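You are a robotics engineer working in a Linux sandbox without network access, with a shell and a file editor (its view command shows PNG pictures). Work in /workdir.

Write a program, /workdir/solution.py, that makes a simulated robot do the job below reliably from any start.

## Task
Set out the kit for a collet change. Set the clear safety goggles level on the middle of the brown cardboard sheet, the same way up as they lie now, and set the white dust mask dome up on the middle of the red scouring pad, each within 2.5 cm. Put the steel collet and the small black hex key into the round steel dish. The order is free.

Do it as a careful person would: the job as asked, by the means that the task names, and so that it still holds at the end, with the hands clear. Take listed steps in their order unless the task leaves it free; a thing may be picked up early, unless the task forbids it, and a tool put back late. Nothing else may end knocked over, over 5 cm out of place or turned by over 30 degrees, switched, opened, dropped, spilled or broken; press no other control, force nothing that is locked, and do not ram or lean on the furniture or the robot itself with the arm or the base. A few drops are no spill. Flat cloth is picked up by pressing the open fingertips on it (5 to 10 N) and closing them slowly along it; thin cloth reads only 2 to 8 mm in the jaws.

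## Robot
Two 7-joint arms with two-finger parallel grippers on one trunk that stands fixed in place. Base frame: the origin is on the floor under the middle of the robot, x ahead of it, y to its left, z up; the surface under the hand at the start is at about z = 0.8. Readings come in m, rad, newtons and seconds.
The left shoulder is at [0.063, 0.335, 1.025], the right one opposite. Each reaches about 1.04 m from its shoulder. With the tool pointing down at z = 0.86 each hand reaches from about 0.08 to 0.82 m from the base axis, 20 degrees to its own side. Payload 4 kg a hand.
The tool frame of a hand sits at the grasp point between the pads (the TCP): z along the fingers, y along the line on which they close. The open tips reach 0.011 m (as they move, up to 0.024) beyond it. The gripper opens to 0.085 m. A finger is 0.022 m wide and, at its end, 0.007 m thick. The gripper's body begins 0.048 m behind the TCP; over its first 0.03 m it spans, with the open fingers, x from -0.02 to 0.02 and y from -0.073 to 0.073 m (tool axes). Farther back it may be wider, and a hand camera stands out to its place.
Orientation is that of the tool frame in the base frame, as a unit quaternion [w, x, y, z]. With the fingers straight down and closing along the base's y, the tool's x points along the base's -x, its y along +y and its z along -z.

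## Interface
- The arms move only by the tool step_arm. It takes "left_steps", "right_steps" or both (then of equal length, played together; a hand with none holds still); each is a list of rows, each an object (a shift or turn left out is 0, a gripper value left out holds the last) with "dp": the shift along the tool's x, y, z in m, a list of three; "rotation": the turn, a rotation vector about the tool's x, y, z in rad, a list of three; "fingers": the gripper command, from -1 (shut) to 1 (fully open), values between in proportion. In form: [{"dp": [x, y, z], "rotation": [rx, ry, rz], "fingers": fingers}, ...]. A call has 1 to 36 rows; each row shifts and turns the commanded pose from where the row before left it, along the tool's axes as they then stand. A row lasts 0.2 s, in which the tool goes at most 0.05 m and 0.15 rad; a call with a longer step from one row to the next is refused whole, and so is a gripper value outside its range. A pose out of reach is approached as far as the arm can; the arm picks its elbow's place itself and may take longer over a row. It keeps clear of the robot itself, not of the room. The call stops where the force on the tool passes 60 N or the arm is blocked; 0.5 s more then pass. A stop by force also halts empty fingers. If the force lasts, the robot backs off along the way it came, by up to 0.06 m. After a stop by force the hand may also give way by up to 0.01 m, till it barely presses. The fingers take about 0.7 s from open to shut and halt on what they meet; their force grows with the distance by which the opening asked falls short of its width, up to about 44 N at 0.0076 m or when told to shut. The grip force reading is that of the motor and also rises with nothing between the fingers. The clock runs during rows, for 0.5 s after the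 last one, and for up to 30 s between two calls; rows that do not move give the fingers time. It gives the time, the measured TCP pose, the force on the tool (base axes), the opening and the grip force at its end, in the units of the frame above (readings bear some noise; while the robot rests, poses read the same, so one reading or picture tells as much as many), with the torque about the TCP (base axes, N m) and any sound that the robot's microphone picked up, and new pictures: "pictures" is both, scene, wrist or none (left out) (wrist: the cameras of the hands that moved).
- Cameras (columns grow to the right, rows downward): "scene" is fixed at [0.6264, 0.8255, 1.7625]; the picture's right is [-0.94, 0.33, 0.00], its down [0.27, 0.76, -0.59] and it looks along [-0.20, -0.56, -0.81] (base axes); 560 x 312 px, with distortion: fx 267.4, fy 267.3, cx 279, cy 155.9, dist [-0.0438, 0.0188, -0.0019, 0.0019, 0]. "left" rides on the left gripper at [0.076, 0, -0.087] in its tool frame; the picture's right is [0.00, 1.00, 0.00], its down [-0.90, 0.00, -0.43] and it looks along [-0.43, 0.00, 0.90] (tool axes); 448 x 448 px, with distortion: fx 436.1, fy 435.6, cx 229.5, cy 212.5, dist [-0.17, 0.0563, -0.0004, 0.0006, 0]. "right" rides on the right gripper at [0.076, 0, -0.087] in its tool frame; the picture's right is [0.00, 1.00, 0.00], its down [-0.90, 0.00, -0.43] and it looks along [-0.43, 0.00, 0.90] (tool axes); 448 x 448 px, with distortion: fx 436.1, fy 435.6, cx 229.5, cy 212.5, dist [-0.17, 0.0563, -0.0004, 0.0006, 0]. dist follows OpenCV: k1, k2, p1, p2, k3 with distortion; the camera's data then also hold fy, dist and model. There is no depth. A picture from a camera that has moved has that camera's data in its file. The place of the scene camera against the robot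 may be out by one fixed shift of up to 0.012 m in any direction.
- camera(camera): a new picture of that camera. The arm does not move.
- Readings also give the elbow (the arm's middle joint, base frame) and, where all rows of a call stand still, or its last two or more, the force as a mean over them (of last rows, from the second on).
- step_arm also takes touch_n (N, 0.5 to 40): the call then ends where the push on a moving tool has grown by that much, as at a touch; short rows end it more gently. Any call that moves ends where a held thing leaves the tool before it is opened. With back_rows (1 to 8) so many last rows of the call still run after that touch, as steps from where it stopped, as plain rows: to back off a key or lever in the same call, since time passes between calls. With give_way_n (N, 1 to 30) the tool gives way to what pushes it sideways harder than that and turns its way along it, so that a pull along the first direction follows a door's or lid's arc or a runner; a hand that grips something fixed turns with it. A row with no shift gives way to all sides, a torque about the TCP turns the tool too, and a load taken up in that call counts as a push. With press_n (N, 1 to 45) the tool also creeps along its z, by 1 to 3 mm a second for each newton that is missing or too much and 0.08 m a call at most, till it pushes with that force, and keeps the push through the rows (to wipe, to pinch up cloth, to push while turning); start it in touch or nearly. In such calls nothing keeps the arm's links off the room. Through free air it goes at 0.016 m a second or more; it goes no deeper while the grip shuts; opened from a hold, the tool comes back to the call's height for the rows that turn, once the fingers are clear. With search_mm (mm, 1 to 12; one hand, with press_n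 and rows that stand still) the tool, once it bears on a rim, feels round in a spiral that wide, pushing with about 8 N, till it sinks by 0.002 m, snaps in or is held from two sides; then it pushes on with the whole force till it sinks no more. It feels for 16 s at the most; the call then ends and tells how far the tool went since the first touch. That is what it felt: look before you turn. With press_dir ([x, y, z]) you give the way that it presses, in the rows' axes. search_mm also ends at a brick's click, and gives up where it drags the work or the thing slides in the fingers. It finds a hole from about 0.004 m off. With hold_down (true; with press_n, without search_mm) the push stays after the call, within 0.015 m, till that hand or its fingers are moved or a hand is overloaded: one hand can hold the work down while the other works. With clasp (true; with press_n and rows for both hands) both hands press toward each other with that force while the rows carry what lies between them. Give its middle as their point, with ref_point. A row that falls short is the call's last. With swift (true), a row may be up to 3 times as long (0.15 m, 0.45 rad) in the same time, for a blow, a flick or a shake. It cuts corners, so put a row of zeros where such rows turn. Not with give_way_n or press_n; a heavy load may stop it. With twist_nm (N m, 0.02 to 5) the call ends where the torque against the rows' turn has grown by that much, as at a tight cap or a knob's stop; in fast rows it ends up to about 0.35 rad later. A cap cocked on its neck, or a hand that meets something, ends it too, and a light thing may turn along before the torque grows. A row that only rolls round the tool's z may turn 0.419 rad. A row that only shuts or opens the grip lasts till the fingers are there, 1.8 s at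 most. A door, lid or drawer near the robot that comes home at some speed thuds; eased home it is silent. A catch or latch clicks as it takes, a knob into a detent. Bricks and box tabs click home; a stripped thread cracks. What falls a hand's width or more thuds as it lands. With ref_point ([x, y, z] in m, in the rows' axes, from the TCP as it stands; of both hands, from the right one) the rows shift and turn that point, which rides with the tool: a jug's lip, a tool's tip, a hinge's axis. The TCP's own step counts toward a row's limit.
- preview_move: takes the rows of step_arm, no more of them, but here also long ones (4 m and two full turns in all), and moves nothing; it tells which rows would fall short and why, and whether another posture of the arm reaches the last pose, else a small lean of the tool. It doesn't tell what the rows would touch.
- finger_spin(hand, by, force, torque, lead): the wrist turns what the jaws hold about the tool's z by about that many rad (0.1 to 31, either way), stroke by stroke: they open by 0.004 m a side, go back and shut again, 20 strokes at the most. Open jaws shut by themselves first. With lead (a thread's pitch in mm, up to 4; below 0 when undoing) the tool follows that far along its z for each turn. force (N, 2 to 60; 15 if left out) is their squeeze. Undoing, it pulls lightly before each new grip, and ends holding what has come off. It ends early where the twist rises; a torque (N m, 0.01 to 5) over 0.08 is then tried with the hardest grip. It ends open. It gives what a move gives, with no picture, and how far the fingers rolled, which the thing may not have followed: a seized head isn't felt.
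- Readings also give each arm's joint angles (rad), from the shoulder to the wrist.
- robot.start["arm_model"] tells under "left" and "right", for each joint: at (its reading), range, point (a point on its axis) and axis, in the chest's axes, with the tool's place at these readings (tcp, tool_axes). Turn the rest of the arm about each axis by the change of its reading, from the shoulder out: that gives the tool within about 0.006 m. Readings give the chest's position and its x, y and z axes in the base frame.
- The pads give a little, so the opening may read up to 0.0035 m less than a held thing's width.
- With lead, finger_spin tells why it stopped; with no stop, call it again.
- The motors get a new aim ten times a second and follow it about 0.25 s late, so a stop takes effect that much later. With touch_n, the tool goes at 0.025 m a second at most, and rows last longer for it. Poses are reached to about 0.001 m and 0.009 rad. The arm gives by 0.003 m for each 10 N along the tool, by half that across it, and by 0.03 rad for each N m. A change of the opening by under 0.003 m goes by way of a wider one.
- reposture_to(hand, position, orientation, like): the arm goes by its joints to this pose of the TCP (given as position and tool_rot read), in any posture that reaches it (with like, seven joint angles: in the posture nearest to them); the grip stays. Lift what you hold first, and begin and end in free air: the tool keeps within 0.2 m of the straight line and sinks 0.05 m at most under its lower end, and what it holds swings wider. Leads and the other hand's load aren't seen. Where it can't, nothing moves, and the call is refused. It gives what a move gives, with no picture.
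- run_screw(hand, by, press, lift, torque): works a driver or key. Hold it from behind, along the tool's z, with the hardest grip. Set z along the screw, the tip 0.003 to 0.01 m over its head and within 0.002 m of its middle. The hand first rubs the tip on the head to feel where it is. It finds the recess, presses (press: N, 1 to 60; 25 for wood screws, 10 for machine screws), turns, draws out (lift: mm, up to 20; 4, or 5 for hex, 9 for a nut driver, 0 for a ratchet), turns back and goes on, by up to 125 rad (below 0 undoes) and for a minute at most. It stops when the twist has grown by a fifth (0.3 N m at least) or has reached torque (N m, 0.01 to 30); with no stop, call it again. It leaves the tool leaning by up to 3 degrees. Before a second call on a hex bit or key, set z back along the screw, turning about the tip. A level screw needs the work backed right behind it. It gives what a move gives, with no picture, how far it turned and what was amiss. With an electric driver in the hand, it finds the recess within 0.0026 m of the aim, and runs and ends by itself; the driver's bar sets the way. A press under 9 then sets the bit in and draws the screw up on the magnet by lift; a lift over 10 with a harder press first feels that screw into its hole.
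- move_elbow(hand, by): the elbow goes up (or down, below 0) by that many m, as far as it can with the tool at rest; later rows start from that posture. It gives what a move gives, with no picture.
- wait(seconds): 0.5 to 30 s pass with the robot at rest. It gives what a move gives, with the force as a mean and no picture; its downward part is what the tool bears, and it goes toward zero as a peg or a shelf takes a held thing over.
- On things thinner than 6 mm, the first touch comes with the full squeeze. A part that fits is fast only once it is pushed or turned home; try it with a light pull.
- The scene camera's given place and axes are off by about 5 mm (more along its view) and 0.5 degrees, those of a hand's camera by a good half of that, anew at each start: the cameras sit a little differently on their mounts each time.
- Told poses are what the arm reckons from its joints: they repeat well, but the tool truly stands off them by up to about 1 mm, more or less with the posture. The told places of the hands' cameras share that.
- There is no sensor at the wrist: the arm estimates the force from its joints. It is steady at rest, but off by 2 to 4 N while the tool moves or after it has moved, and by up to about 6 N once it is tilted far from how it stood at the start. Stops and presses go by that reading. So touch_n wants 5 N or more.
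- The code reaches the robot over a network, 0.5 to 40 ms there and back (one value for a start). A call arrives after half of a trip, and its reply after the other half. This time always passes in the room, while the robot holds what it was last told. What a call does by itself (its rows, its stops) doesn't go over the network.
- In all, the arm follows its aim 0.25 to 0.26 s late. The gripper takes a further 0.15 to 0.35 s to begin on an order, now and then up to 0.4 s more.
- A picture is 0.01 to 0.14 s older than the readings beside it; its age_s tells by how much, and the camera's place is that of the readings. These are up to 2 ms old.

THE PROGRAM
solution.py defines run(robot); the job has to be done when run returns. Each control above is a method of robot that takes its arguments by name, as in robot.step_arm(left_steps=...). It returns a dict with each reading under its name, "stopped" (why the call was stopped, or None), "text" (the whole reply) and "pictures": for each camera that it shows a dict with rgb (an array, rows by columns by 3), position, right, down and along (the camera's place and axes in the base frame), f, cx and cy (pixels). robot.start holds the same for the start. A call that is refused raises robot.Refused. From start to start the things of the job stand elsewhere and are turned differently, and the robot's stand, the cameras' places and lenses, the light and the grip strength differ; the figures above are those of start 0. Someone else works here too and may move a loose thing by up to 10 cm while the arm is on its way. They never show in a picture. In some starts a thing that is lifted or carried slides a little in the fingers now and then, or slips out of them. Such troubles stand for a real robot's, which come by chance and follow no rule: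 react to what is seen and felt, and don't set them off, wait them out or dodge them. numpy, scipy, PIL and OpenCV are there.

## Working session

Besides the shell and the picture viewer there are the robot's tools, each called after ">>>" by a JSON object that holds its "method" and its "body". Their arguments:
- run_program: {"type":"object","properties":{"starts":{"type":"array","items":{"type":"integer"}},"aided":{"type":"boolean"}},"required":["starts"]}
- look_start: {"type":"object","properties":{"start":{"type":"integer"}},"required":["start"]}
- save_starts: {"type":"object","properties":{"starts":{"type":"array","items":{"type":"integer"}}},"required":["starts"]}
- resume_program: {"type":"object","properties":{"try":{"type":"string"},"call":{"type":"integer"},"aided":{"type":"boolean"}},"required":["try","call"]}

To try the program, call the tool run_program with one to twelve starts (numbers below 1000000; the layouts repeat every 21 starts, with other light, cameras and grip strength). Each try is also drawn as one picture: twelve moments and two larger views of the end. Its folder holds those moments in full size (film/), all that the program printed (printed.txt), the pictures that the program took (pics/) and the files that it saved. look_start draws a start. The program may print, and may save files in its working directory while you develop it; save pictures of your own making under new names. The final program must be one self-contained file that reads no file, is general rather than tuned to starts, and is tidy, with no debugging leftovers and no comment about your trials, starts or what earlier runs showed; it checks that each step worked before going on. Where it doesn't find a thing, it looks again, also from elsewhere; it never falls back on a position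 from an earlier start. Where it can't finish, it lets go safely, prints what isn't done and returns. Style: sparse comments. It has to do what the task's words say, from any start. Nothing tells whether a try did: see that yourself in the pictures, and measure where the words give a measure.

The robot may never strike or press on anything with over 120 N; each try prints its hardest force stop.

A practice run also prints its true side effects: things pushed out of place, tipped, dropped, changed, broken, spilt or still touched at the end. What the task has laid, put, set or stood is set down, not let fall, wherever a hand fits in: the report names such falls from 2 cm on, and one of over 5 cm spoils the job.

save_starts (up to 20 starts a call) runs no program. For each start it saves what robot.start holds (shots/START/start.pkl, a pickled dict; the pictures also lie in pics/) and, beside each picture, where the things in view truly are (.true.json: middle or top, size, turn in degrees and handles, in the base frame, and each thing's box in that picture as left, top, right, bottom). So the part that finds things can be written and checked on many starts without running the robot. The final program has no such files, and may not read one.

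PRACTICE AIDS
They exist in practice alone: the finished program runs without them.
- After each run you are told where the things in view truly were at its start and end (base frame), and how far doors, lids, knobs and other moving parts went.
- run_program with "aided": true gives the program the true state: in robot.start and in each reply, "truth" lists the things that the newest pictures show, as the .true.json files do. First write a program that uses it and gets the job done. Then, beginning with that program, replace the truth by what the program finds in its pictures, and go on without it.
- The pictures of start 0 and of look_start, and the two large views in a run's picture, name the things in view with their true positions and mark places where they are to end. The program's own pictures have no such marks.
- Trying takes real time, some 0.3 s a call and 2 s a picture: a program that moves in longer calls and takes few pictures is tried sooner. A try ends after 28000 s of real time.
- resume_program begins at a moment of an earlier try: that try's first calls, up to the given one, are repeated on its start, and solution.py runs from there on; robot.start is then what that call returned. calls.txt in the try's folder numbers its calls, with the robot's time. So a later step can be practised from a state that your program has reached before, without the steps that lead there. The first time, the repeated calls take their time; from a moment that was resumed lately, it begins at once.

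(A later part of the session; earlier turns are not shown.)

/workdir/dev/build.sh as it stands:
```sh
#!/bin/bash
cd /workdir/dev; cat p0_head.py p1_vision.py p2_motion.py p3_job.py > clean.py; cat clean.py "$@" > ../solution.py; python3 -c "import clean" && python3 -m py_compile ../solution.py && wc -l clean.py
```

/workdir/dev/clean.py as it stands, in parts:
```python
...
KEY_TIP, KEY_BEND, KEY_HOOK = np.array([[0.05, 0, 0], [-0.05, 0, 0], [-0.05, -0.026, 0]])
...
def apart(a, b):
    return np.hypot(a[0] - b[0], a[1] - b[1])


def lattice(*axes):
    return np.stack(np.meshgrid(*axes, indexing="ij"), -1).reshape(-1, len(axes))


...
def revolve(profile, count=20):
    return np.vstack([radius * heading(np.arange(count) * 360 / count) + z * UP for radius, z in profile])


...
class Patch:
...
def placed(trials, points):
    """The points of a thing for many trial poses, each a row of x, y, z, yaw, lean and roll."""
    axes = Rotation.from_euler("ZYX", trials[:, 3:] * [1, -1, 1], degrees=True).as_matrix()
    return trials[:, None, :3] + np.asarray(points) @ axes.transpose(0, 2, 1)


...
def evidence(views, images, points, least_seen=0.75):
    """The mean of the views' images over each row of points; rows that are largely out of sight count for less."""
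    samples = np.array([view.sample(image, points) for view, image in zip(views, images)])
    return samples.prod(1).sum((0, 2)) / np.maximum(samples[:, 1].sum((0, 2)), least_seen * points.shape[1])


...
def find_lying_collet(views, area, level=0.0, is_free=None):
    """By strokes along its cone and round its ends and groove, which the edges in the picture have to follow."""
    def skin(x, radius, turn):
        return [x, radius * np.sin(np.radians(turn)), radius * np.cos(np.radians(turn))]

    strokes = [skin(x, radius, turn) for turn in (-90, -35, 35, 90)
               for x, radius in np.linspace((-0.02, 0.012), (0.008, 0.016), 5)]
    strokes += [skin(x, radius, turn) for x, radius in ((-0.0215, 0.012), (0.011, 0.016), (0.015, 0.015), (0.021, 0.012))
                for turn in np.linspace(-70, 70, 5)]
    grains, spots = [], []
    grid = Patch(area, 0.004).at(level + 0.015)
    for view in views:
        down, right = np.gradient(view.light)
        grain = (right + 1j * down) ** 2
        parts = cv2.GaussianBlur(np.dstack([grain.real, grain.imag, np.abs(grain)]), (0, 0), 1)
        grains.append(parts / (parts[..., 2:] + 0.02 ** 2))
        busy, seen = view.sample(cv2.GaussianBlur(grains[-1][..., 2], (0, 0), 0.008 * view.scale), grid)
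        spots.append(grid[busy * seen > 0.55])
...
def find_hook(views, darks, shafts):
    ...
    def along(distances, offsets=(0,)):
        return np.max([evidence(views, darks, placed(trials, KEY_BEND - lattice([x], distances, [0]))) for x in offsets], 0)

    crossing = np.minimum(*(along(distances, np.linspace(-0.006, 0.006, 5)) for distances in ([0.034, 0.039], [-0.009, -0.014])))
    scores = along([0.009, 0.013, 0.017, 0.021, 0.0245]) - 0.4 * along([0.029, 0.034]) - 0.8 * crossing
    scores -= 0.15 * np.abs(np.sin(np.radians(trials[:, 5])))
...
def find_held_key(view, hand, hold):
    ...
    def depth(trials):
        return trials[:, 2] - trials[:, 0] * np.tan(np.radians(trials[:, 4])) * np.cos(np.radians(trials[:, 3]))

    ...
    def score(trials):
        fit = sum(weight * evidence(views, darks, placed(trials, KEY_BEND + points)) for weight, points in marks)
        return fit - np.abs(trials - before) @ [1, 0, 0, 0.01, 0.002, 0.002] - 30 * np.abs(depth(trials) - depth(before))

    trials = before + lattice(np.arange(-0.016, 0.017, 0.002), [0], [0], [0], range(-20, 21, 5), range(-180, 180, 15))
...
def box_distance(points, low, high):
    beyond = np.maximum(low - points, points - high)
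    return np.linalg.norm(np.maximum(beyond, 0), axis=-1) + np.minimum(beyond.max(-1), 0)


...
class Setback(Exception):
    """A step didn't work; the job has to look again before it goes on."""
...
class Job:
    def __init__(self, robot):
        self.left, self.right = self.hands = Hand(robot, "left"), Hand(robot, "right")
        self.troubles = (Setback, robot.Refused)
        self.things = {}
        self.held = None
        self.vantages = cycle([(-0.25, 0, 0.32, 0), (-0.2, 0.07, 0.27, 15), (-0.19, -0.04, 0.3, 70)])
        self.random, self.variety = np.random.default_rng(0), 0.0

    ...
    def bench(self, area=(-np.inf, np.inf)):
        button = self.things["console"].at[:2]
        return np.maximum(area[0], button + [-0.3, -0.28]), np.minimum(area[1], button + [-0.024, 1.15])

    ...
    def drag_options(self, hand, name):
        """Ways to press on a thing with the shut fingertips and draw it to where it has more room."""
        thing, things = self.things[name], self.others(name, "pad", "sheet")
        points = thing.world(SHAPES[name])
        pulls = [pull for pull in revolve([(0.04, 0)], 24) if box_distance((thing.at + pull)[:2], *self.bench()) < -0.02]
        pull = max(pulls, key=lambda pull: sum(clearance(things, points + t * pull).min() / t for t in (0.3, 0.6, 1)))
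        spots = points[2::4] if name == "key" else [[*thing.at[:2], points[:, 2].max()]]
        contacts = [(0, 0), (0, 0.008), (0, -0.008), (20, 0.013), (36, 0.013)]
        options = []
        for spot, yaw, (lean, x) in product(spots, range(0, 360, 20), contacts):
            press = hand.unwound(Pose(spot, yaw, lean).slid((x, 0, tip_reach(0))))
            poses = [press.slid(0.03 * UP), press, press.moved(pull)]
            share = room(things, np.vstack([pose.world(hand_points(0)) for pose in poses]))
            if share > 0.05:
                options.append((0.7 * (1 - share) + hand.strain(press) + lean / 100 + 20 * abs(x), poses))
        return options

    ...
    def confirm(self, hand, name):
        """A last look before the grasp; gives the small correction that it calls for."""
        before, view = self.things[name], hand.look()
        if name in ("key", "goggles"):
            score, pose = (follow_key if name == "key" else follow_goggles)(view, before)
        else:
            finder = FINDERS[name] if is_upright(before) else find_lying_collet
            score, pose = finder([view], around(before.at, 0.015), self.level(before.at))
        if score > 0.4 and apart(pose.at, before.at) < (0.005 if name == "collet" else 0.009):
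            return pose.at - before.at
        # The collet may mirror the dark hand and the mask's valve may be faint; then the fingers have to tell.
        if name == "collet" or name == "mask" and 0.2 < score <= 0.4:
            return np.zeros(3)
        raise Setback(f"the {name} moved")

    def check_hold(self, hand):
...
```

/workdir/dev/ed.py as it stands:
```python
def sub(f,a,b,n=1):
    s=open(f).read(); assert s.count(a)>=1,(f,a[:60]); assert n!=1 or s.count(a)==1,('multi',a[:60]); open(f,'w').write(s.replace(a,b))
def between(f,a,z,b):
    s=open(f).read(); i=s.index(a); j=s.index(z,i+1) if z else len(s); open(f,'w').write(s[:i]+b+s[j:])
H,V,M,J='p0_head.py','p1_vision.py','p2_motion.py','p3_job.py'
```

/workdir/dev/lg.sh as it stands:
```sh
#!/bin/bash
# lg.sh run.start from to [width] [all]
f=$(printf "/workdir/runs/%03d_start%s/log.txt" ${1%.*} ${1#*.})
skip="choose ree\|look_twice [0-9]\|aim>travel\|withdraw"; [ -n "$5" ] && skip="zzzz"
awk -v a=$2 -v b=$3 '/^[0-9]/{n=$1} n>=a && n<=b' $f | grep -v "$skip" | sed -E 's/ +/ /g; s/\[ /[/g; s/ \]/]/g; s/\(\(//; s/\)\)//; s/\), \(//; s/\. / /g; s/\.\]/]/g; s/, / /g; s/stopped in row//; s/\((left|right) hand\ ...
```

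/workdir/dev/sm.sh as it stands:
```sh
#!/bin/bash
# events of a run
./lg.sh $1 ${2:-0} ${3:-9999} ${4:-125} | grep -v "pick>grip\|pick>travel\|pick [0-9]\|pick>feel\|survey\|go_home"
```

```bash
cd /workdir/dev; ./sm.sh 18.44 165 262 150 | head -80
```

```text
166 t202 r inspect>look_closely>view>travel 6 [.5326 -.3794 1.0156] [-15 -0 0] w .0848 .1 F [.2 -1.4 -.3] 
167 pic#40 169 pic#41  find_key key .87 [.58  -.382 .821][-89. 25. -3] ERR [2.1 1 -5.5] 1.0 
 find_key key .87 [.58  -.382 .822][-89. 25. -3] ERR [2 1 -4.9] 1.0 
171 t205 r inspect>look_closely>view>travel 4 [.5547 -.3929 .969] [-30 0 0] w .0848 .2 F [.4 .3 .1] 
172 pic#42 174 pic#43  find_dish dish .87 [.566 -.369 .8][. . 0] ERR [1.3 1.8] 
176 t209 r inspect>look_closely>view>travel 8 [.5792 -.1378 .9418] [-30 -0 0] w .0848 .1 F [1.7 -1.0 -.2] 
177 pic#44 179 pic#45  find_collet collet .91 [.578 -.108 .821][. . 0] ERR [.5 .1] 
 choose collet is out of reach cost .00 [.578 -.108 .849] [-30 0 0]
 TRUE steel collet [.577 -.108 .821] -> [.578 -.177 .821] yaw 168.0 tilt 0 [.8 .842]
183 pic#46  find_collet collet .40 [.572 -.102 .821][. . 0] ERR [-5.8 77.5] 
!! the fingers don't hold the collet
191 t226 r look_closely>view>travel 11 [.5319 -.3782 1.0089] [-15 -0 0] w .0848 .2 F [1.2 .0 -.5] 
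192 pic#47 194 pic#48  find_key key .88 [.579 -.381 .824][-89. 24. -6] ERR [.9 2.1 -2.1] 1.4 
 find_key key .88 [.579 -.381 .825][-89. 25. -6] ERR [.8 2.2 -1.7] 1.5 
196 t230 r inspect>look_closely>view>travel 4 [.5554 -.3941 .9686] [-30 0 -0] w .0848 .0 F [-.6 .1 -1.1] 
197 pic#49 199 pic#50  find_dish dish .88 [.566 -.369 .8][. . 0] ERR [1.1 1.7] 
201 t233 r inspect>look_closely>view>travel 8 [.5807 -.1394 .9429] [-30 0 1] w .0848 .0 F [1.4 -.2 -.4] 
202 pic#51 204 pic#52  find_collet collet .90 [.579 -.178 .821][. . 0] ERR [1.4 .6] 
206 t236 r inspect>look_closely>view>travel 6 [.5684 -.203 .9418] [-30 8 0] w .0848 .2 F [1.8 -2.1 .7] 
207 pic#53 209 pic#54  find_collet collet .92 [.58  -.178 .821][. . 0] ERR [1.6 .8] 
 choose collet is out of reach cost .01 [.577 -.177 .849] [-30 10 0]
213 pic#55  find_collet collet .83 [.58  -.179 .821][. . 0] ERR [2.1 -0] 
218 t249 r transfer>pick>check_hold>settle 0 [.5789 -.1773 .8683] [-30 10 -0] w .0 20.2 F [-.7 .1 -.6] 
!! the fingers don't hold the collet
223 t256 r look_closely>view>travel 9 [.5308 -.3775 1.0121] [-15 -0 0] w .0852 .0 F [.0 -.3 -.9] 
224 pic#56 226 pic#57  find_key key .90 [.579 -.381 .826][-89. 25. -6] ERR [.8 2 -.8] 1.2 
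 find_key key .90 [.579 -.381 .825][-89. 24. -3] ERR [.8 1.7 -1.5] 1.3 
228 t260 r inspect>look_closely>view>travel 4 [.554 -.3961 .9688] [-15 0 -0] w .0852 .1 F [-.3 .2 -.3] 
229 pic#58 231 pic#59  find_dish dish .87 [.566 -.37  .8][. . 0] ERR [.9 1.1] 
233 t263 r inspect>look_closely>view>travel 6 [.5679 -.2083 .942] [-0 8 0] w .0852 .0 F [.0 -.3 -1.3] 
234 pic#60 236 pic#61  find_collet collet .90 [.58  -.177 .821][. . 0] ERR [.7 .1] 
 choose collet is out of reach cost .01 [.577 -.176 .849] [-15 10 0]
240 pic#62  find_collet collet .82 [.58  -.177 .821][. . 0] ERR [.8 -.3] 
 TRUE steel collet [.579 -.177 .821] -> [.58 -.177 .841] yaw 165.0 tilt 0 [.82 .862]
 choose to set down the collet cost .01 [.556 -.369 .853] [-30 10 0]
247 t279 r transfer>place>hover>travel 18 [.5542 -.3694 .8947] [-30 10 0] w .0328 26.6 F [.0 .1 -3.2] 
 TRUE steel collet [.58 -.177 .841] -> [.555 -.37 .867] yaw 150.0 tilt 0 [.846 .888]
248 pic#63  find_dish dish .80 [.564 -.369 .8][. . 0] ERR [-1 1.8] 
249 t282 r transfer>place>feel 12 [.5559 -.3682 .8525] [-30 10 0] w .0328 26.7 F [-.4 -.7 .3] 
 TRUE steel collet [.555 -.37 .867] -> [.557 -.369 .825] yaw 150.0 tilt 0 [.804 .846]
254 t289 r look_closely>view>travel 6 [.5306 -.3766 1.0126] [-15 -0 -0] w .0852 .0 F [-.1 -.1 -.3] 
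255 pic#64 257 pic#65  find_key key .80 [.579 -.382 .824][-89. 25. -3] ERR [.9 1.1 -2.8] 1.3 
 find_key key .80 [.579 -.382 .823][-89. 25. -3] ERR [1.1 .8 -3.4] 1.3 
259 t295 r inspect>look_closely>view>travel 7 [.5412 -.3742 .9644] [-45 8 -0] w .0852 .1 F [.1 .1 .0] 
260 pic#66 262 pic#67  find_dish dish .89 [.567 -.369 .8][. . 0] ERR [1.6 1.9] 
```

View /workdir/runs/018_start44/film.png

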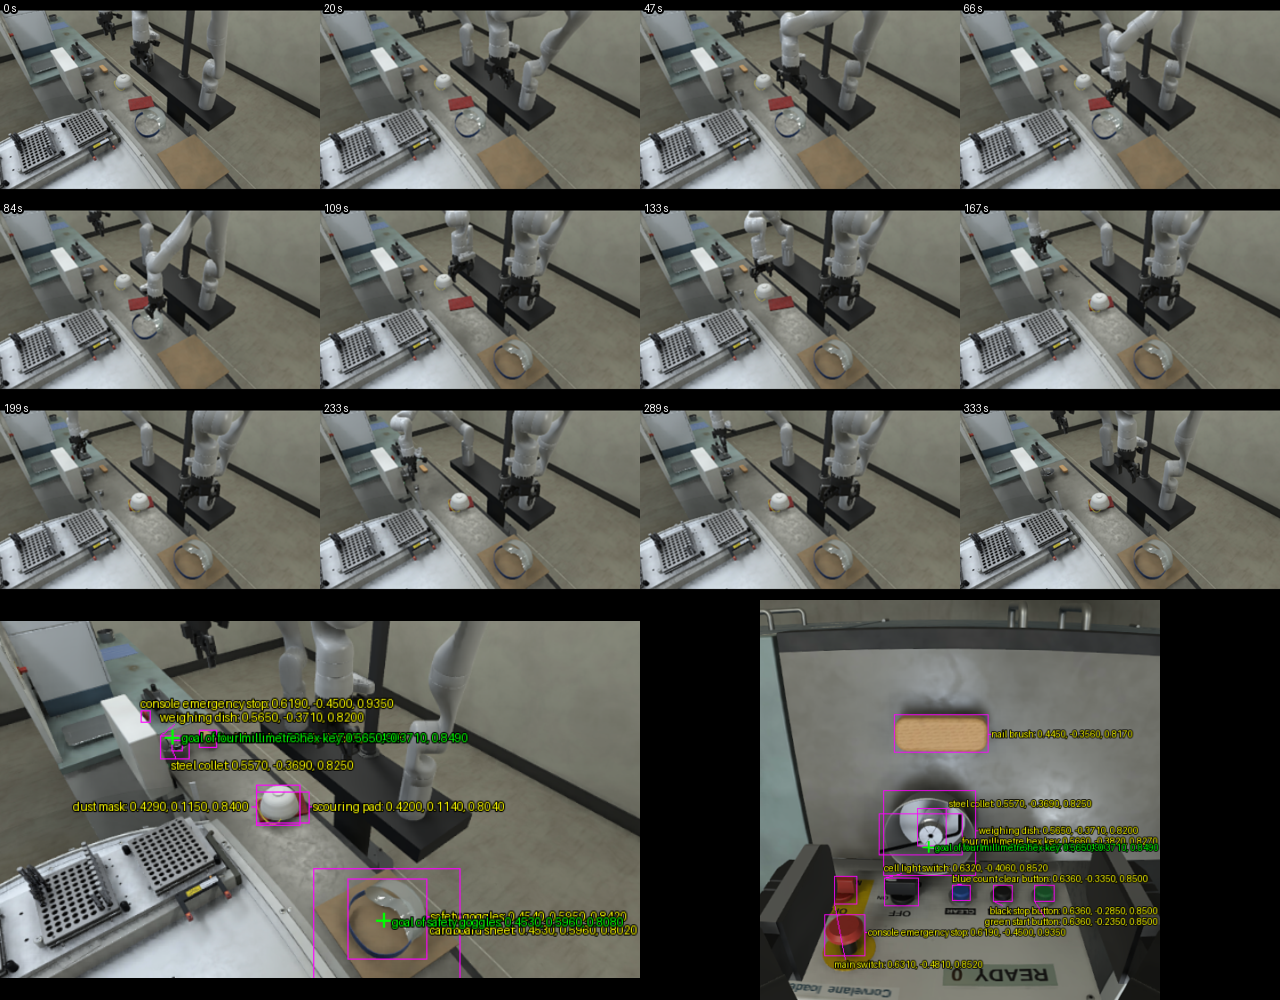

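```bash
cd /workdir/dev; cat > e10.py <<'EOF'
from ed import *
sub(J,'''        # The collet may mirror the dark hand and the mask's valve may be faint; then the fingers have to tell.
        if name == "collet" or name == "mask" and 0.2 < score <= 0.4:
            return np.zeros(3)
        raise Setback(f"the {name} moved")
''','''        # From so near, the hand can shade a thing or be mirrored in it; a place seen twice from afar is trusted.
        if apart(before.at, self.doubted) < 0.008:
            return np.zeros(3)
        self.doubted = before.at
        raise Setback(f"the {name} isn't seen where it was")
''')
sub(J,'''        self.held = None
        self.vantages''','''        self.held = None
        self.doubted = np.zeros(3)
        self.vantages''')
EOF
python3 e10.py; ./build.sh harness.py; awk 'length>120{print FILENAME": "FNR": "length}' p*.py; python3 -m pyflakes clean.py 2>/dev/null | head
```

```text
1259 clean.py
p1_vision.py: 224: 121
p1_vision.py: 321: 124
p1_vision.py: 323: 129
p1_vision.py: 390: 121
p3_job.py: 365: 121
```

```bash
cd /workdir/dev; cat > e11.py <<'EOF'
from ed import *
sub(V,'''    strokes += [skin(x, radius, turn) for x, radius in ((-0.0215, 0.012), (0.011, 0.016), (0.015, 0.015), (0.021, 0.012))
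                for turn in np.linspace(-70, 70, 5)]
''','''    rings = [(-0.0215, 0.012), (0.011, 0.016), (0.015, 0.015), (0.021, 0.012)]
    strokes += [skin(x, radius, turn) for x, radius in rings for turn in np.linspace(-70, 70, 5)]
''')
sub(V,'''        return np.max([evidence(views, darks, placed(trials, KEY_BEND - lattice([x], distances, [0]))) for x in offsets], 0)

    crossing = np.minimum(*(along(distances, np.linspace(-0.006, 0.006, 5)) for distances in ([0.034, 0.039], [-0.009, -0.014])))
''','''        lines = [KEY_BEND - lattice([x], distances, [0]) for x in offsets]
        return np.max([evidence(views, darks, placed(trials, line)) for line in lines], 0)

    nearby = np.linspace(-0.006, 0.006, 5)
    crossing = np.minimum(along([0.034, 0.039], nearby), along([-0.009, -0.014], nearby))
''')
sub(V,'''        return fit - np.abs(trials - before) @ [1, 0, 0, 0.01, 0.002, 0.002] - 30 * np.abs(depth(trials) - depth(before))
''','''        change = np.abs(trials - before) @ [1, 0, 0, 0.01, 0.002, 0.002]
        return fit - change - 30 * np.abs(depth(trials) - depth(before))
''')
sub(J,'''        pulls = [pull for pull in revolve([(0.04, 0)], 24) if box_distance((thing.at + pull)[:2], *self.bench()) < -0.02]
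''','''        pulls = revolve([(0.04, 0)], 24)
        pulls = pulls[box_distance((thing.at + pulls)[:, :2], *self.bench()) < -0.02]
''')
EOF
python3 e11.py; ./build.sh harness.py; awk 'length>120{print FILENAME": "FNR": "length}' p*.py
```

```text
1263 clean.py
```

>>> {"method": "run_program", "body": {"starts": [49,50,51,52,53,54,55], "aided": true}}

```text
start 49: the program ran to its end; ended at 235 s after 201 calls; force stops 0; side effects: none; picture: runs/019_start49/film.png
truly, at the start (base frame, m): safety goggles middle [0.424, 0.132, 0.837], turned -153.0 degrees; cardboard sheet middle [0.49, 0.382, 0.802], turned -90.0 degrees; dust mask middle [0.475, -0.228, 0.832], turned -90.0 degrees; scouring pad middle [0.475, -0.068, 0.805], turned -90.0 degrees; steel collet middle [0.574, -0.37, 0.821], turned -64.0 degrees; weighing dish middle [0.558, -0.505, 0.82], turned -58.0 degrees; four millimetre hex key middle [0.379, -0.417, 0.802], turned -141.0 degrees; eighty-hole perforated plate middle [0.774, 0.106, 0.876], turned -89.0 degrees; console emergency stop middle [0.619, -0.5, 0.935], slid to 0.0 (shut 0.0, open 0.008); black stop button middle [0.636, -0.335, 0.85], slid to -0.0 (shut 0.0, open 0.004); blue count clear button middle [0.636, -0.385, 0.85], slid to -0.0 (shut 0.0, open 0.004); nail brush middle [0.445, -0.538, 0.817], turned -90.0 degrees; green start button middle [0.636, -0.285, 0.85], slid to -0.0 (shut 0.0, open 0.004); cell light switch middle [0.631, -0.456, 0.852], turned to 90.0 degrees (shut 0.0, open 90.0); main switch middle [0.631, -0.531, 0.852], turned to 90.0 degrees (shut 0.0, open 90.0); thin carbide rod middle [0.936, 0.023, 0.907], turned -117.0 degrees
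truly, at the end (base frame, m): safety goggles middle [0.49, 0.381, 0.842], turned -152.0 degrees; cardboard sheet middle [0.49, 0.382, 0.802], turned -90.0 degrees; dust mask middle [0.476, -0.069, 0.84], turned -88.0 degrees; scouring pad middle [0.475, -0.068, 0.804], turned -90.0 degrees; steel collet middle [0.562, -0.499, 0.825], turned -64.0 degrees; weighing dish middle [0.558, -0.507, 0.82], turned -58.0 degrees; four millimetre hex key middle [0.551, -0.5, 0.827], turned 129.0 degrees; console emergency stop middle [0.619, -0.5, 0.935], slid to 0.0 (shut 0.0, open 0.008); black stop button middle [0.636, -0.335, 0.85], slid to -0.0 (shut 0.0, open 0.004); green start button middle [0.636, -0.285, 0.85], slid to -0.0 (shut 0.0, open 0.004); blue count clear button middle [0.636, -0.385, 0.85], slid to -0.0 (shut 0.0, open 0.004); nail brush middle [0.445, -0.538, 0.817], turned -90.0 degrees; cell light switch middle [0.631, -0.456, 0.852], turned to 90.0 degrees (shut 0.0, open 90.0); main switch middle [0.631, -0.531, 0.852], turned to 90.0 degrees (shut 0.0, open 90.0)
truly, parts that move: console emergency stop slides from 0 (shut) to 8 (open) mm: 0 at the start, 0 to 0 on the way, 0 at the end; black stop button slides from 0 (shut) to 4 (open) mm: -0 at the start, -0 to -0 on the way, -0 at the end; blue count clear button slides from 0 (shut) to 4 (open) mm: -0 at the start, -0 to -0 on the way, -0 at the end; green start button slides from 0 (shut) to 4 (open) mm: -0 at the start, -0 to -0 on the way, -0 at the end; cell light switch turns from 0 (shut) to 90 (open) degrees: 90 at the start, 90 to 90 on the way, 90 at the end; main switch turns from 0 (shut) to 90 (open) degrees: 90 at the start, 90 to 90 on the way, 90 at the end; jaws drawer slides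 from 0 (shut) to 420 (open) mm: 0 at the start, 0 to 0 on the way, 0 at the end; collets drawer slides from 0 (shut) to 420 (open) mm: 0 at the start, 0 to 0 on the way, 0 at the end
cpu 39 pics 59

start 50: the program ran to its end; ended at 225 s after 202 calls; force stops 0; side effects: none; picture: runs/019_start50/film.png
truly, at the start (base frame, m): safety goggles middle [0.409, 0.206, 0.837], turned 95.0 degrees; cardboard sheet middle [0.484, 0.547, 0.802], turned 86.0 degrees; dust mask middle [0.475, -0.152, 0.832], turned -90.0 degrees; scouring pad middle [0.475, 0.008, 0.805], turned -90.0 degrees; steel collet middle [0.582, -0.079, 0.821], turned 160.0 degrees; weighing dish middle [0.564, -0.376, 0.82], turned 76.0 degrees; four millimetre hex key middle [0.382, -0.347, 0.802], turned -178.0 degrees; green start button middle [0.636, -0.285, 0.85], slid to -0.0 (shut 0.0, open 0.004); eighty-hole perforated plate middle [0.774, 0.106, 0.876], turned -89.0 degrees; black stop button middle [0.636, -0.335, 0.85], slid to -0.0 (shut 0.0, open 0.004); nail brush middle [0.445, -0.462, 0.817], turned -90.0 degrees; blue count clear button middle [0.636, -0.385, 0.85], slid to -0.0 (shut 0.0, open 0.004); console emergency stop middle [0.619, -0.5, 0.935], slid to 0.0 (shut 0.0, open 0.008); cell light switch middle [0.631, -0.456, 0.852], turned to 90.0 degrees (shut 0.0, open 90.0)
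truly, at the end (base frame, m): safety goggles middle [0.485, 0.546, 0.842], turned 95.0 degrees; cardboard sheet middle [0.484, 0.547, 0.802], turned 86.0 degrees; dust mask middle [0.473, 0.0, 0.84], turned -91.0 degrees; scouring pad middle [0.475, 0.007, 0.804], turned -90.0 degrees; steel collet middle [0.551, -0.372, 0.825], turned 131.0 degrees; weighing dish middle [0.564, -0.376, 0.82], turned 76.0 degrees; four millimetre hex key middle [0.557, -0.385, 0.827], turned -120.0 degrees; nail brush middle [0.445, -0.462, 0.817], turned -90.0 degrees; console emergency stop middle [0.619, -0.5, 0.935], slid to 0.0 (shut 0.0, open 0.008); black stop button middle [0.636, -0.335, 0.85], slid to -0.0 (shut 0.0, open 0.004); green start button middle [0.636, -0.285, 0.85], slid to -0.0 (shut 0.0, open 0.004); blue count clear button middle [0.636, -0.385, 0.85], slid to -0.0 (shut 0.0, open 0.004); cell light switch middle [0.631, -0.456, 0.852], turned to 90.0 degrees (shut 0.0, open 90.0)
truly, parts that move: green start button slides from 0 (shut) to 4 (open) mm: -0 at the start, -0 to -0 on the way, -0 at the end; black stop button slides from 0 (shut) to 4 (open) mm: -0 at the start, -0 to -0 on the way, -0 at the end; blue count clear button slides from 0 (shut) to 4 (open) mm: -0 at the start, -0 to -0 on the way, -0 at the end; console emergency stop slides from 0 (shut) to 8 (open) mm: 0 at the start, 0 to 0 on the way, 0 at the end; cell light switch turns from 0 (shut) to 90 (open) degrees: 90 at the start, 90 to 90 on the way, 90 at the end; main switch turns from 0 (shut) to 90 (open) degrees: 90 at the start, 90 to 90 on the way, 90 at the end; jaws drawer slides from 0 (shut) to 420 (open) mm: 0 at the start, 0 to 0 on the way, 0 at the end; collets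 drawer slides from 0 (shut) to 420 (open) mm: 0 at the start, 0 to 0 on the way, 0 at the end
cpu 40 pics 59

start 51: the program ran to its end; ended at 228 s after 201 calls; force stops 0; side effects: none; picture: runs/019_start51/film.png
truly, at the start (base frame, m): safety goggles middle [0.6, 0.115, 0.838], turned -5.0 degrees; cardboard sheet middle [0.54, 0.399, 0.802], turned -90.0 degrees; dust mask middle [0.618, -0.264, 0.832], turned 71.0 degrees; scouring pad middle [0.464, -0.081, 0.804], turned 123.0 degrees; steel collet middle [0.636, -0.094, 0.821], turned -74.0 degrees; weighing dish middle [0.613, -0.479, 0.82], turned -163.0 degrees; four millimetre hex key middle [0.458, -0.28, 0.802], turned 22.0 degrees; green start button middle [0.686, -0.335, 0.85], slid to -0.0 (shut 0.0, open 0.004); nail brush middle [0.495, -0.521, 0.817], turned -90.0 degrees; black stop button middle [0.686, -0.385, 0.85], slid to -0.0 (shut 0.0, open 0.004)
truly, at the end (base frame, m): safety goggles middle [0.539, 0.398, 0.842], turned 25.0 degrees; cardboard sheet middle [0.54, 0.399, 0.802], turned -90.0 degrees; dust mask middle [0.463, -0.08, 0.84], turned 71.0 degrees; scouring pad middle [0.464, -0.081, 0.804], turned 123.0 degrees; steel collet middle [0.614, -0.487, 0.825], turned -75.0 degrees; weighing dish middle [0.613, -0.479, 0.82], turned -163.0 degrees; four millimetre hex key middle [0.625, -0.477, 0.827], turned 0.0 degrees; nail brush middle [0.495, -0.521, 0.817], turned -90.0 degrees; green start button middle [0.686, -0.335, 0.85], slid to -0.0 (shut 0.0, open 0.004); console emergency stop middle [0.669, -0.55, 0.935], slid to 0.0 (shut 0.0, open 0.008); black stop button middle [0.686, -0.385, 0.85], slid to -0.0 (shut 0.0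, open 0.004); blue count clear button middle [0.686, -0.435, 0.85], slid to -0.0 (shut 0.0, open 0.004); cell light switch middle [0.682, -0.506, 0.852], turned to 90.0 degrees (shut 0.0, open 90.0)
truly, parts that move: green start button slides from 0 (shut) to 4 (open) mm: -0 at the start, -0 to -0 on the way, -0 at the end; black stop button slides from 0 (shut) to 4 (open) mm: -0 at the start, -0 to -0 on the way, -0 at the end; console emergency stop slides from 0 (shut) to 8 (open) mm: 0 at the start, 0 to 0 on the way, 0 at the end; blue count clear button slides from 0 (shut) to 4 (open) mm: -0 at the start, -0 to -0 on the way, -0 at the end; cell light switch turns from 0 (shut) to 90 (open) degrees: 90 at the start, 90 to 90 on the way, 90 at the end; main switch turns from 0 (shut) to 90 (open) degrees: 90 at the start, 90 to 90 on the way, 90 at the end; jaws drawer slides from 0 (shut) to 420 (open) mm: 0 at the start, 0 to 0 on the way, 0 at the end; collets drawer slides from 0 (shut) to 420 (open) mm: 0 at the start, 0 to 0 on the way, 0 at the end
cpu 41 pics 59

start 52: the program ran to its end; ended at 290 s after 236 calls; force stops 0; side effects: none; picture: runs/019_start52/film.png
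truly, at the start (base frame, m): safety goggles middle [0.475, 0.282, 0.837], turned -90.0 degrees; cardboard sheet middle [0.503, 0.689, 0.802], turned -92.0 degrees; dust mask middle [0.559, -0.099, 0.832], turned 33.0 degrees; scouring pad middle [0.475, 0.102, 0.805], turned -90.0 degrees; steel collet middle [0.6, 0.022, 0.821], turned 138.0 degrees; weighing dish middle [0.39, -0.125, 0.82], turned -167.0 degrees; four millimetre hex key middle [0.367, -0.322, 0.802], turned -82.0 degrees; green start button middle [0.636, -0.235, 0.85], slid to -0.0 (shut 0.0, open 0.004); nail brush middle [0.445, -0.368, 0.817], turned -90.0 degrees
truly, at the end (base frame, m): safety goggles middle [0.507, 0.688, 0.842], turned -91.0 degrees; cardboard sheet middle [0.503, 0.689, 0.802], turned -92.0 degrees; dust mask middle [0.475, 0.107, 0.84], turned 33.0 degrees; scouring pad middle [0.475, 0.102, 0.804], turned -90.0 degrees; steel collet middle [0.384, -0.122, 0.825], turned 138.0 degrees; weighing dish middle [0.39, -0.124, 0.82], turned -167.0 degrees; four millimetre hex key middle [0.395, -0.134, 0.827], turned -80.0 degrees; nail brush middle [0.445, -0.368, 0.817], turned -90.0 degrees; console emergency stop middle [0.619, -0.45, 0.935], slid to 0.0 (shut 0.0, open 0.008); blue count clear button middle [0.636, -0.335, 0.85], slid to -0.0 (shut 0.0, open 0.004); black stop button middle [0.636, -0.285, 0.85], slid to -0.0 (shut 0.0, open 0.004); cell light switch middle [0.632, -0.406, 0.852], turned to 90.0 degrees (shut 0.0, open 90.0); green start button middle [0.636, -0.235, 0.85], slid to -0.0 (shut 0.0, open 0.004); main switch middle [0.632, -0.481, 0.852], turned to 90.0 degrees (shut 0.0, open 90.0)
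truly, parts that move: green start button slides from 0 (shut) to 4 (open) mm: -0 at the start, -0 to -0 on the way, -0 at the end; cell light switch turns from 0 (shut) to 90 (open) degrees: 90 at the start, 90 to 90 on the way, 90 at the end; console emergency stop slides from 0 (shut) to 8 (open) mm: 0 at the start, 0 to 0 on the way, 0 at the end; blue count clear button slides from 0 (shut) to 4 (open) mm: -0 at the start, -0 to -0 on the way, -0 at the end; black stop button slides from 0 (shut) to 4 (open) mm: -0 at the start, -0 to -0 on the way, -0 at the end; main switch turns from 0 (shut) to 90 (open) degrees: 90 at the start, 90 to 90 on the way, 90 at the end; jaws drawer slides from 0 (shut) to 420 (open) mm: 0 at the start, 0 to 0 on the way, 0 at the end; collets drawer slides from 0 (shut) to 420 (open) mm: 0 at the start, 0 to 0 on the way, 0 at the end
[106] the fingers don't hold the key
cpu 51 pics 69

start 53: the program ran to its end; ended at 302 s after 272 calls; force stops 0; side effects: none; picture: runs/019_start53/film.png
truly, at the start (base frame, m): safety goggles middle [0.367, 0.16, 0.837], turned -82.0 degrees; cardboard sheet middle [0.431, 0.5, 0.802], turned 173.0 degrees; dust mask middle [0.495, -0.196, 0.832], turned 98.0 degrees; scouring pad middle [0.4, -0.03, 0.805], turned -90.0 degrees; steel collet middle [0.349, -0.204, 0.821], turned 124.0 degrees; weighing dish middle [0.494, -0.432, 0.82], turned -32.0 degrees; four millimetre hex key middle [0.334, -0.253, 0.802], turned -176.0 degrees; console emergency stop middle [0.569, -0.5, 0.935], slid to 0.0 (shut 0.0, open 0.008); black stop button middle [0.586, -0.335, 0.85], slid to -0.0 (shut 0.0, open 0.004); blue count clear button middle [0.586, -0.385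, 0.85], slid to -0.0 (shut 0.0, open 0.004); green start button middle [0.586, -0.285, 0.85], slid to -0.0 (shut 0.0, open 0.004); cell light switch middle [0.581, -0.456, 0.852], turned to 90.0 degrees (shut 0.0, open 90.0); nail brush middle [0.37, -0.5, 0.817], turned -90.0 degrees; main switch middle [0.581, -0.531, 0.852], turned to 90.0 degrees (shut 0.0, open 90.0); eighty-hole perforated plate middle [0.724, 0.106, 0.876], turned -89.0 degrees
truly, at the end (base frame, m): safety goggles middle [0.43, 0.499, 0.842], turned -84.0 degrees; cardboard sheet middle [0.431, 0.5, 0.802], turned 173.0 degrees; dust mask middle [0.398, -0.036, 0.84], turned 99.0 degrees; scouring pad middle [0.4, -0.03, 0.804], turned -90.0 degrees; steel collet middle [0.483, -0.422, 0.825], turned 153.0 degrees; weighing dish middle [0.492, -0.432, 0.82], turned -33.0 degrees; four millimetre hex key middle [0.485, -0.442, 0.827], turned -121.0 degrees; eighty-hole perforated plate middle [0.724, 0.106, 0.876], turned -89.0 degrees
truly, parts that move: console emergency stop slides from 0 (shut) to 8 (open) mm: 0 at the start, 0 to 0 on the way, 0 at the end; black stop button slides from 0 (shut) to 4 (open) mm: -0 at the start, -0 to -0 on the way, -0 at the end; blue count clear button slides from 0 (shut) to 4 (open) mm: -0 at the start, -0 to -0 on the way, -0 at the end; green start button slides from 0 (shut) to 4 (open) mm: -0 at the start, -0 to -0 on the way, -0 at the end; cell light switch turns from 0 (shut) to 90 (open) degrees: 90 at the start, 90 to 90 on the way, 90 at the end; main switch turns from 0 (shut) to 90 (open) degrees: 90 at the start, 90 to 90 on the way, 90 at the end; jaws drawer slides from 0 (shut) to 420 (open) mm: 0 at the start, 0 to 0 on the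 way, 0 at the end; collets drawer slides from 0 (shut) to 420 (open) mm: 0 at the start, 0 to 0 on the way, 0 at the end
[104] the fingers met something over the key
[122] the fingers met something over the key
[178] the collet isn't seen where it was
[272] the left hand fell short
cpu 56 pics 80

start 54: the program ran to its end; ended at 240 s after 201 calls; force stops 0; side effects: none; picture: runs/019_start54/film.png
truly, at the start (base frame, m): safety goggles middle [0.475, 0.182, 0.837], turned -90.0 degrees; cardboard sheet middle [0.451, 0.43, 0.802], turned -172.0 degrees; dust mask middle [0.43, -0.2, 0.832], turned -165.0 degrees; scouring pad middle [0.465, -0.004, 0.805], turned 56.0 degrees; steel collet middle [0.401, -0.382, 0.821], turned 149.0 degrees; weighing dish middle [0.561, -0.417, 0.82], turned 146.0 degrees; four millimetre hex key middle [0.37, -0.475, 0.802], turned 102.0 degrees; console emergency stop middle [0.619, -0.55, 0.935], slid to 0.0 (shut 0.0, open 0.008); nail brush middle [0.445, -0.468, 0.817], turned -90.0 degrees; blue count clear button middle [0.636, -0.435, 0.85], slid to -0.0 (shut 0.0, open 0.004); black stop button middle [0.636, -0.385, 0.85], slid to -0.0 (shut 0.0, open 0.004); cell light switch middle [0.632, -0.506, 0.852], turned to 90.0 degrees (shut 0.0, open 90.0); green start button middle [0.636, -0.335, 0.85], slid to -0.0 (shut 0.0, open 0.004); main switch middle [0.632, -0.581, 0.852], turned to 90.0 degrees (shut 0.0, open 90.0)
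truly, at the end (base frame, m): safety goggles middle [0.451, 0.43, 0.842], turned -91.0 degrees; cardboard sheet middle [0.451, 0.43, 0.802], turned -172.0 degrees; dust mask middle [0.469, -0.006, 0.84], turned -161.0 degrees; scouring pad middle [0.465, -0.004, 0.804], turned 56.0 degrees; steel collet middle [0.568, -0.423, 0.825], turned 105.0 degrees; weighing dish middle [0.561, -0.417, 0.82], turned 146.0 degrees; four millimetre hex key middle [0.56, -0.406, 0.827], turned 79.0 degrees; nail brush middle [0.445, -0.468, 0.817], turned -90.0 degrees; green start button middle [0.636, -0.335, 0.85], slid to -0.0 (shut 0.0, open 0.004); console emergency stop middle [0.619, -0.55, 0.935], slid to 0.0 (shut 0.0, open 0.008); black stop button middle [0.636, -0.385, 0.85], slid to -0.0 (shut 0.0, open 0.004); blue count clear button middle [0.636, -0.435, 0.85], slid to -0.0 (shut 0.0, open 0.004); main switch middle [0.632, -0.581, 0.852], turned to 90.0 degrees (shut 0.0, open 90.0)
truly, parts that move: console emergency stop slides from 0 (shut) to 8 (open) mm: 0 at the start, 0 to 0 on the way, 0 at the end; blue count clear button slides from 0 (shut) to 4 (open) mm: -0 at the start, -0 to -0 on the way, -0 at the end; black stop button slides from 0 (shut) to 4 (open) mm: -0 at the start, -0 to -0 on the way, -0 at the end; cell light switch turns from 0 (shut) to 90 (open) degrees: 90 at the start, 90 to 90 on the way, 90 at the end; green start button slides from 0 (shut) to 4 (open) mm: -0 at the start, -0 to -0 on the way, -0 at the end; main switch turns from 0 (shut) to 90 (open) degrees: 90 at the start, 90 to 90 on the way, 90 at the end; jaws drawer slides from 0 (shut) to 420 (open) mm: 0 at the start, 0 to 0 on the way, 0 at the end; collets drawer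 slides from 0 (shut) to 420 (open) mm: 0 at the start, 0 to 0 on the way, 0 at the end
[77] the right hand stopped in row 12 (right hand): the held thing left the tool; the commanded pose is now the measured one
cpu 39 pics 58

start 55: the program ran to its end; ended at 224 s after 200 calls; force stops 0; side effects: none; picture: runs/019_start55/film.png
truly, at the start (base frame, m): safety goggles middle [0.428, 0.206, 0.837], turned -96.0 degrees; cardboard sheet middle [0.385, 0.497, 0.802], turned -1.0 degrees; dust mask middle [0.475, -0.182, 0.832], turned 12.0 degrees; scouring pad middle [0.503, -0.009, 0.805], turned -92.0 degrees; steel collet middle [0.498, -0.469, 0.821], turned -163.0 degrees; weighing dish middle [0.504, -0.38, 0.82], turned 177.0 degrees; four millimetre hex key middle [0.335, -0.261, 0.802], turned 158.0 degrees; console emergency stop middle [0.569, -0.45, 0.935], slid to 0.0 (shut 0.0, open 0.008); blue count clear button middle [0.586, -0.335, 0.85], slid to -0.0 (shut 0.0, open 0.004); black stop button middle [0.586, -0.285, 0.85], slid to -0.0 (shut 0.0, open 0.004); cell light switch middle [0.582, -0.406, 0.852], turned to 90.0 degrees (shut 0.0, open 90.0); green start button middle [0.586, -0.235, 0.85], slid to -0.0 (shut 0.0, open 0.004); nail brush middle [0.369, -0.45, 0.817], turned -90.0 degrees; main switch middle [0.581, -0.481, 0.852], turned to 90.0 degrees (shut 0.0, open 90.0); eighty-hole perforated plate middle [0.724, 0.156, 0.876], turned -89.0 degrees
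truly, at the end (base frame, m): safety goggles middle [0.385, 0.495, 0.842], turned -95.0 degrees; cardboard sheet middle [0.385, 0.497, 0.802], turned -1.0 degrees; dust mask middle [0.5, -0.005, 0.84], turned 28.0 degrees; scouring pad middle [0.503, -0.009, 0.804], turned -92.0 degrees; steel collet middle [0.52, -0.383, 0.825], turned 167.0 degrees; weighing dish middle [0.504, -0.38, 0.82], turned 177.0 degrees; eighty-hole perforated plate middle [0.724, 0.156, 0.876], turned -89.0 degrees; cell light switch middle [0.582, -0.406, 0.852], turned to 90.0 degrees (shut 0.0, open 90.0); thin carbide rod middle [0.886, 0.073, 0.907], turned -117.0 degrees; thin carbide rod middle [0.886, 0.091, 0.907], turned -154.0 degrees; thin carbide rod middle [0.886, 0.108, 0.907], turned 169.0 degrees; console emergency stop middle [0.569, -0.45, 0.935], slid to 0.0 (shut 0.0, open 0.008); thin carbide rod middle [0.887, 0.125, 0.907], turned 132.0 degrees; thin carbide rod middle [0.887, 0.142, 0.907], turned 95.0 degrees; thin carbide rod middle [0.887, 0.159, 0.907], turned 58.0 degrees; jaws drawer middle [0.502, 0.385, 0.687], slid to 0.0 (shut 0.0, open 0.42)
truly, parts that move: console emergency stop slides from 0 (shut) to 8 (open) mm: 0 at the start, 0 to 0 on the way, 0 at the end; blue count clear button slides from 0 (shut) to 4 (open) mm: -0 at the start, -0 to -0 on the way, -0 at the end; black stop button slides from 0 (shut) to 4 (open) mm: -0 at the start, -0 to -0 on the way, -0 at the end; cell light switch turns from 0 (shut) to 90 (open) degrees: 90 at the start, 90 to 90 on the way, 90 at the end; green start button slides from 0 (shut) to 4 (open) mm: -0 at the start, -0 to -0 on the way, -0 at the end; main switch turns from 0 (shut) to 90 (open)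 degrees: 90 at the start, 90 to 90 on the way, 90 at the end; jaws drawer slides from 0 (shut) to 420 (open) mm: 0 at the start, 0 to 0 on the way, 0 at the end; collets drawer slides from 0 (shut) to 420 (open) mm: 0 at the start, 0 to 0 on the way, 0 at the end
[200] the left hand fell short
cpu 41 pics 59
```

```bash
cd /workdir/dev; ./lg.sh 19.55 190 200 200 all | tail -12; tail -3 ../runs/019_start55/log.txt; echo; ./lg.sh 19.53 94 142 150 | grep -v "dish"; echo; ./lg.sh 19.52 94 110 150
```

```text
 choose ree place to look from cost .04 [.504 -.038 1.016] [-270 0 0]
192 t213 r inspect>look_closely>view>travel 3 [.504 -.0385 1.0158] [90 -0 -0] w .0849 .0 F [.9 -.6 .0] 
193 pic#56  find_slab pad .79 [.505 -.01  .8][88. . 0] ERR [1.8 -1.5] 
 choose ree place to look from cost .00 [.386 .462 1.039] [90 0 0]
195 t216 l inspect>look_closely>view>travel 5 [.3856 .4617 1.0394] [90 -0 -0] w .0852 .1 F [-.6 -.6 .9] 
196 pic#57  find_goggles goggles .82 [.387 .497 .8][355. . 0] ERR [2.1 2] -.2 
 find_goggles goggles .84 [.386 .496 .805][356. . 0] ERR [1.1 1.3] .5 
 choose ree place to look from cost .00 [.386 .433 1.12] [90 0 0]
198 t218 l inspect>look_closely>view>travel 5 [.3863 .432 1.1197] [90 0 -0] w .0852 .0 F [-.8 -.9 -.6] 
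199 pic#58  find_slab sheet .90 [.386 .497 .8][178. . 0] ERR [.7 -.5] 
200 t224 l travel 14 [.3984 .342 1.1196] [12 -0 0] w .0852 .1 F [-1.7 -.9 -1.4] 
!! the left hand fell short
    find_slab sheet 0.90 (([0.386, 0.497, 0.8  ]), ([178.,   0.,   0.])) ERR [ 0.7 -0.5]  
200 t224 l travel 14 [0.3984 0.342  1.1196] [12. -0.  0.] w 0.0852 0.1 F [-1.7, -0.9, -1.4] q3,7 -2.941 3.06  
!! the left hand fell short

95 t128 r inspect>look_closely>view>travel 9 [.3299 -.2337 .9434] [-90 -0 -0] w .0851 .0 F [.6 -1.1 -.2] 
96 pic#26 98 pic#27  find_key key .93 [.332 -.266 .802][184. . 0] ERR [-1.8 -1.4 0] -.4 
 choose he key is out of reach cost .19 [.322 -.267 .824] [-176 -12 0]
100 t133 r transfer>pick>grip 1 [.3338 -.2931 .9431] [-90 -0 -0] w .0163 .0 F [-.1 .7 -.6] 
101 t137 r transfer>pick>travel 15 [.316 -.2674 .8561] [-177 -12 0] w .0163 .0 F [.0 -1.1 -.1] 
102 pic#28  follow_key key .92 [.332 -.266 .802][184. . 0] ERR [-1.8 -1.2 0] -.4 
103 t138 r transfer>pick 1 [.3159 -.2667 .8546] [-176 -12 -0] w .0163 .0 F [-.7 -1.1 1.2] 
104 t140 r transfer>pick>feel 11 [.3207 -.2662 .8344] [-176 -12 0] w .0163 .1 F [.1 -1.0 .2] 
!! the fingers met something over the key
108 t147 r inspect>look_closely>view>travel 15 [.4919 -.4504 .9671] [-90 -0 -0] w .0848 .0 F [-.8 .2 .7] 
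113 t151 r inspect>look_closely>view>travel 9 [.3304 -.2343 .9417] [-90 -0 0] w .0848 .0 F [.7 -.7 .8] 
114 pic#31 116 pic#32  find_key key .94 [.332 -.266 .802][184. . 0] ERR [-2.1 -1.3 0] -.1 
 choose he key is out of reach cost .19 [.322 -.267 .824] [-176 -12 0]
118 t156 r transfer>pick>grip 1 [.3347 -.294 .9424] [-90 -0 0] w .0163 .2 F [.0 1.3 -.6] 
119 t160 r transfer>pick>travel 15 [.3151 -.2675 .8561] [-176 -12 0] w .0163 .1 F [-.3 .0 .4] 
120 pic#33  follow_key key .92 [.332 -.266 .802][184. . 0] ERR [-2.1 -1.1 0] -.1 
121 t160 r transfer>pick 1 [.3155 -.2671 .8542] [-176 -12 0] w .0163 .0 F [-.5 -.4 .9] 
122 t162 r transfer>pick>feel 10 [.3211 -.2656 .8322] [-176 -12 -0] w .0163 .0 F [.3 -.7 .2] 
!! the fingers met something over the key
126 t171 r inspect>look_closely>view>travel 21 [.4841 -.4721 .9681] [45 -0 0] w .0848 .0 F [-.2 -.2 .1] 
131 t176 r inspect>look_closely>view>travel 16 [.3312 -.2382 .9427] [150 0 -0] w .0848 .1 F [.3 -1.1 -.1] 
132 pic#36 134 pic#37  find_key key .92 [.33  -.265 .802][184. . 0] ERR [-3.4 -.1 0] -.1 
135 preview right hand would fall short: row 3 (row 3: joint 4 at its end (1 is at the shoulder); short by .01 m and .0 rad; no cl
136 preview right hand would fall short: row 2 3 (row 2: joint 4 at its end (1 is at the shoulder); short by .036 m and .244 rad;
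 choose he key is out of reach cost .27 [.288 -.268 .824] [-176 0 0]
138 t181 r transfer>pick>grip 1 [.3356 -.2979 .9431] [150 0 -0] w .0163 .1 F [-1.5 .1 -.3] 
139 t183 r transfer>pick>travel 7 [.288 -.2679 .8556] [-176 0 0] w .0163 .0 F [-.3 -1.3 .3] 
140 pic#38  follow_key key .91 [.33  -.266 .802][184. . 0] ERR [-3.4 -.9 0] -.1 
141 t184 r transfer>pick 1 [.2893 -.2686 .8568] [-176 -0 -0] w .0163 .1 F [-.6 .1 -.2] 
142 t187 r transfer>pick>feel 11 [.2889 -.2687 .824] [-176 -0 0] w .0163 .1 F [-1.5 -1.0 1.7]  11 TOUCH

95 t130 r inspect>look_closely>view>travel 10 [.3504 -.3236 .9424] [-90 0 0] w .0846 .2 F [.6 .6 .6] 
96 pic#26 98 pic#27  find_key key .94 [.38  -.32  .802][278. . 0] ERR [1.5 1 0] .2 
 choose he key is out of reach cost .12 [.381 -.325 .824] [-82 0 0]
100 t135 r transfer>pick>grip 1 [.4102 -.3143 .9417] [-90 0 0] w .0164 .0 F [.5 .2 -.9] 
101 t137 r transfer>pick>travel 5 [.3809 -.3256 .8567] [-82 -0 -0] w .0164 .1 F [-1.2 -2.9 -.9] 
 TRUE four millimetre hex key [.367 -.322 .802] -> [.375 -.378 .802] yaw -83.0 tilt 0 [.8 .804]
102 pic#28  follow_key key .46 [.38  -.32  .802][278. . 0] ERR [-6.5 57 0] 1.2 
103 t137 r transfer>pick 1 [.3812 -.3246 .8566] [-82 0 0] w .0164 .1 F [-.6 -1.8 -1.6] 
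104 t140 r transfer>pick>feel 11 [.3813 -.3254 .8282] [-82 0 0] w .0164 .3 F [-1.0 -1.4 2.2]  10 TOUCH
105 t141 r transfer>pick 1 [.3816 -.3259 .8295] [-82 -0 -0] w .0164 .1 F [-.6 -2.3 1.1] 
106 t142 r transfer>pick>grip 1 [.3814 -.3258 .8284] [-82 -0 -0] w .0 32.8 F [-1.1 -1.4 1.2] 
!! the fingers don't hold the key
```

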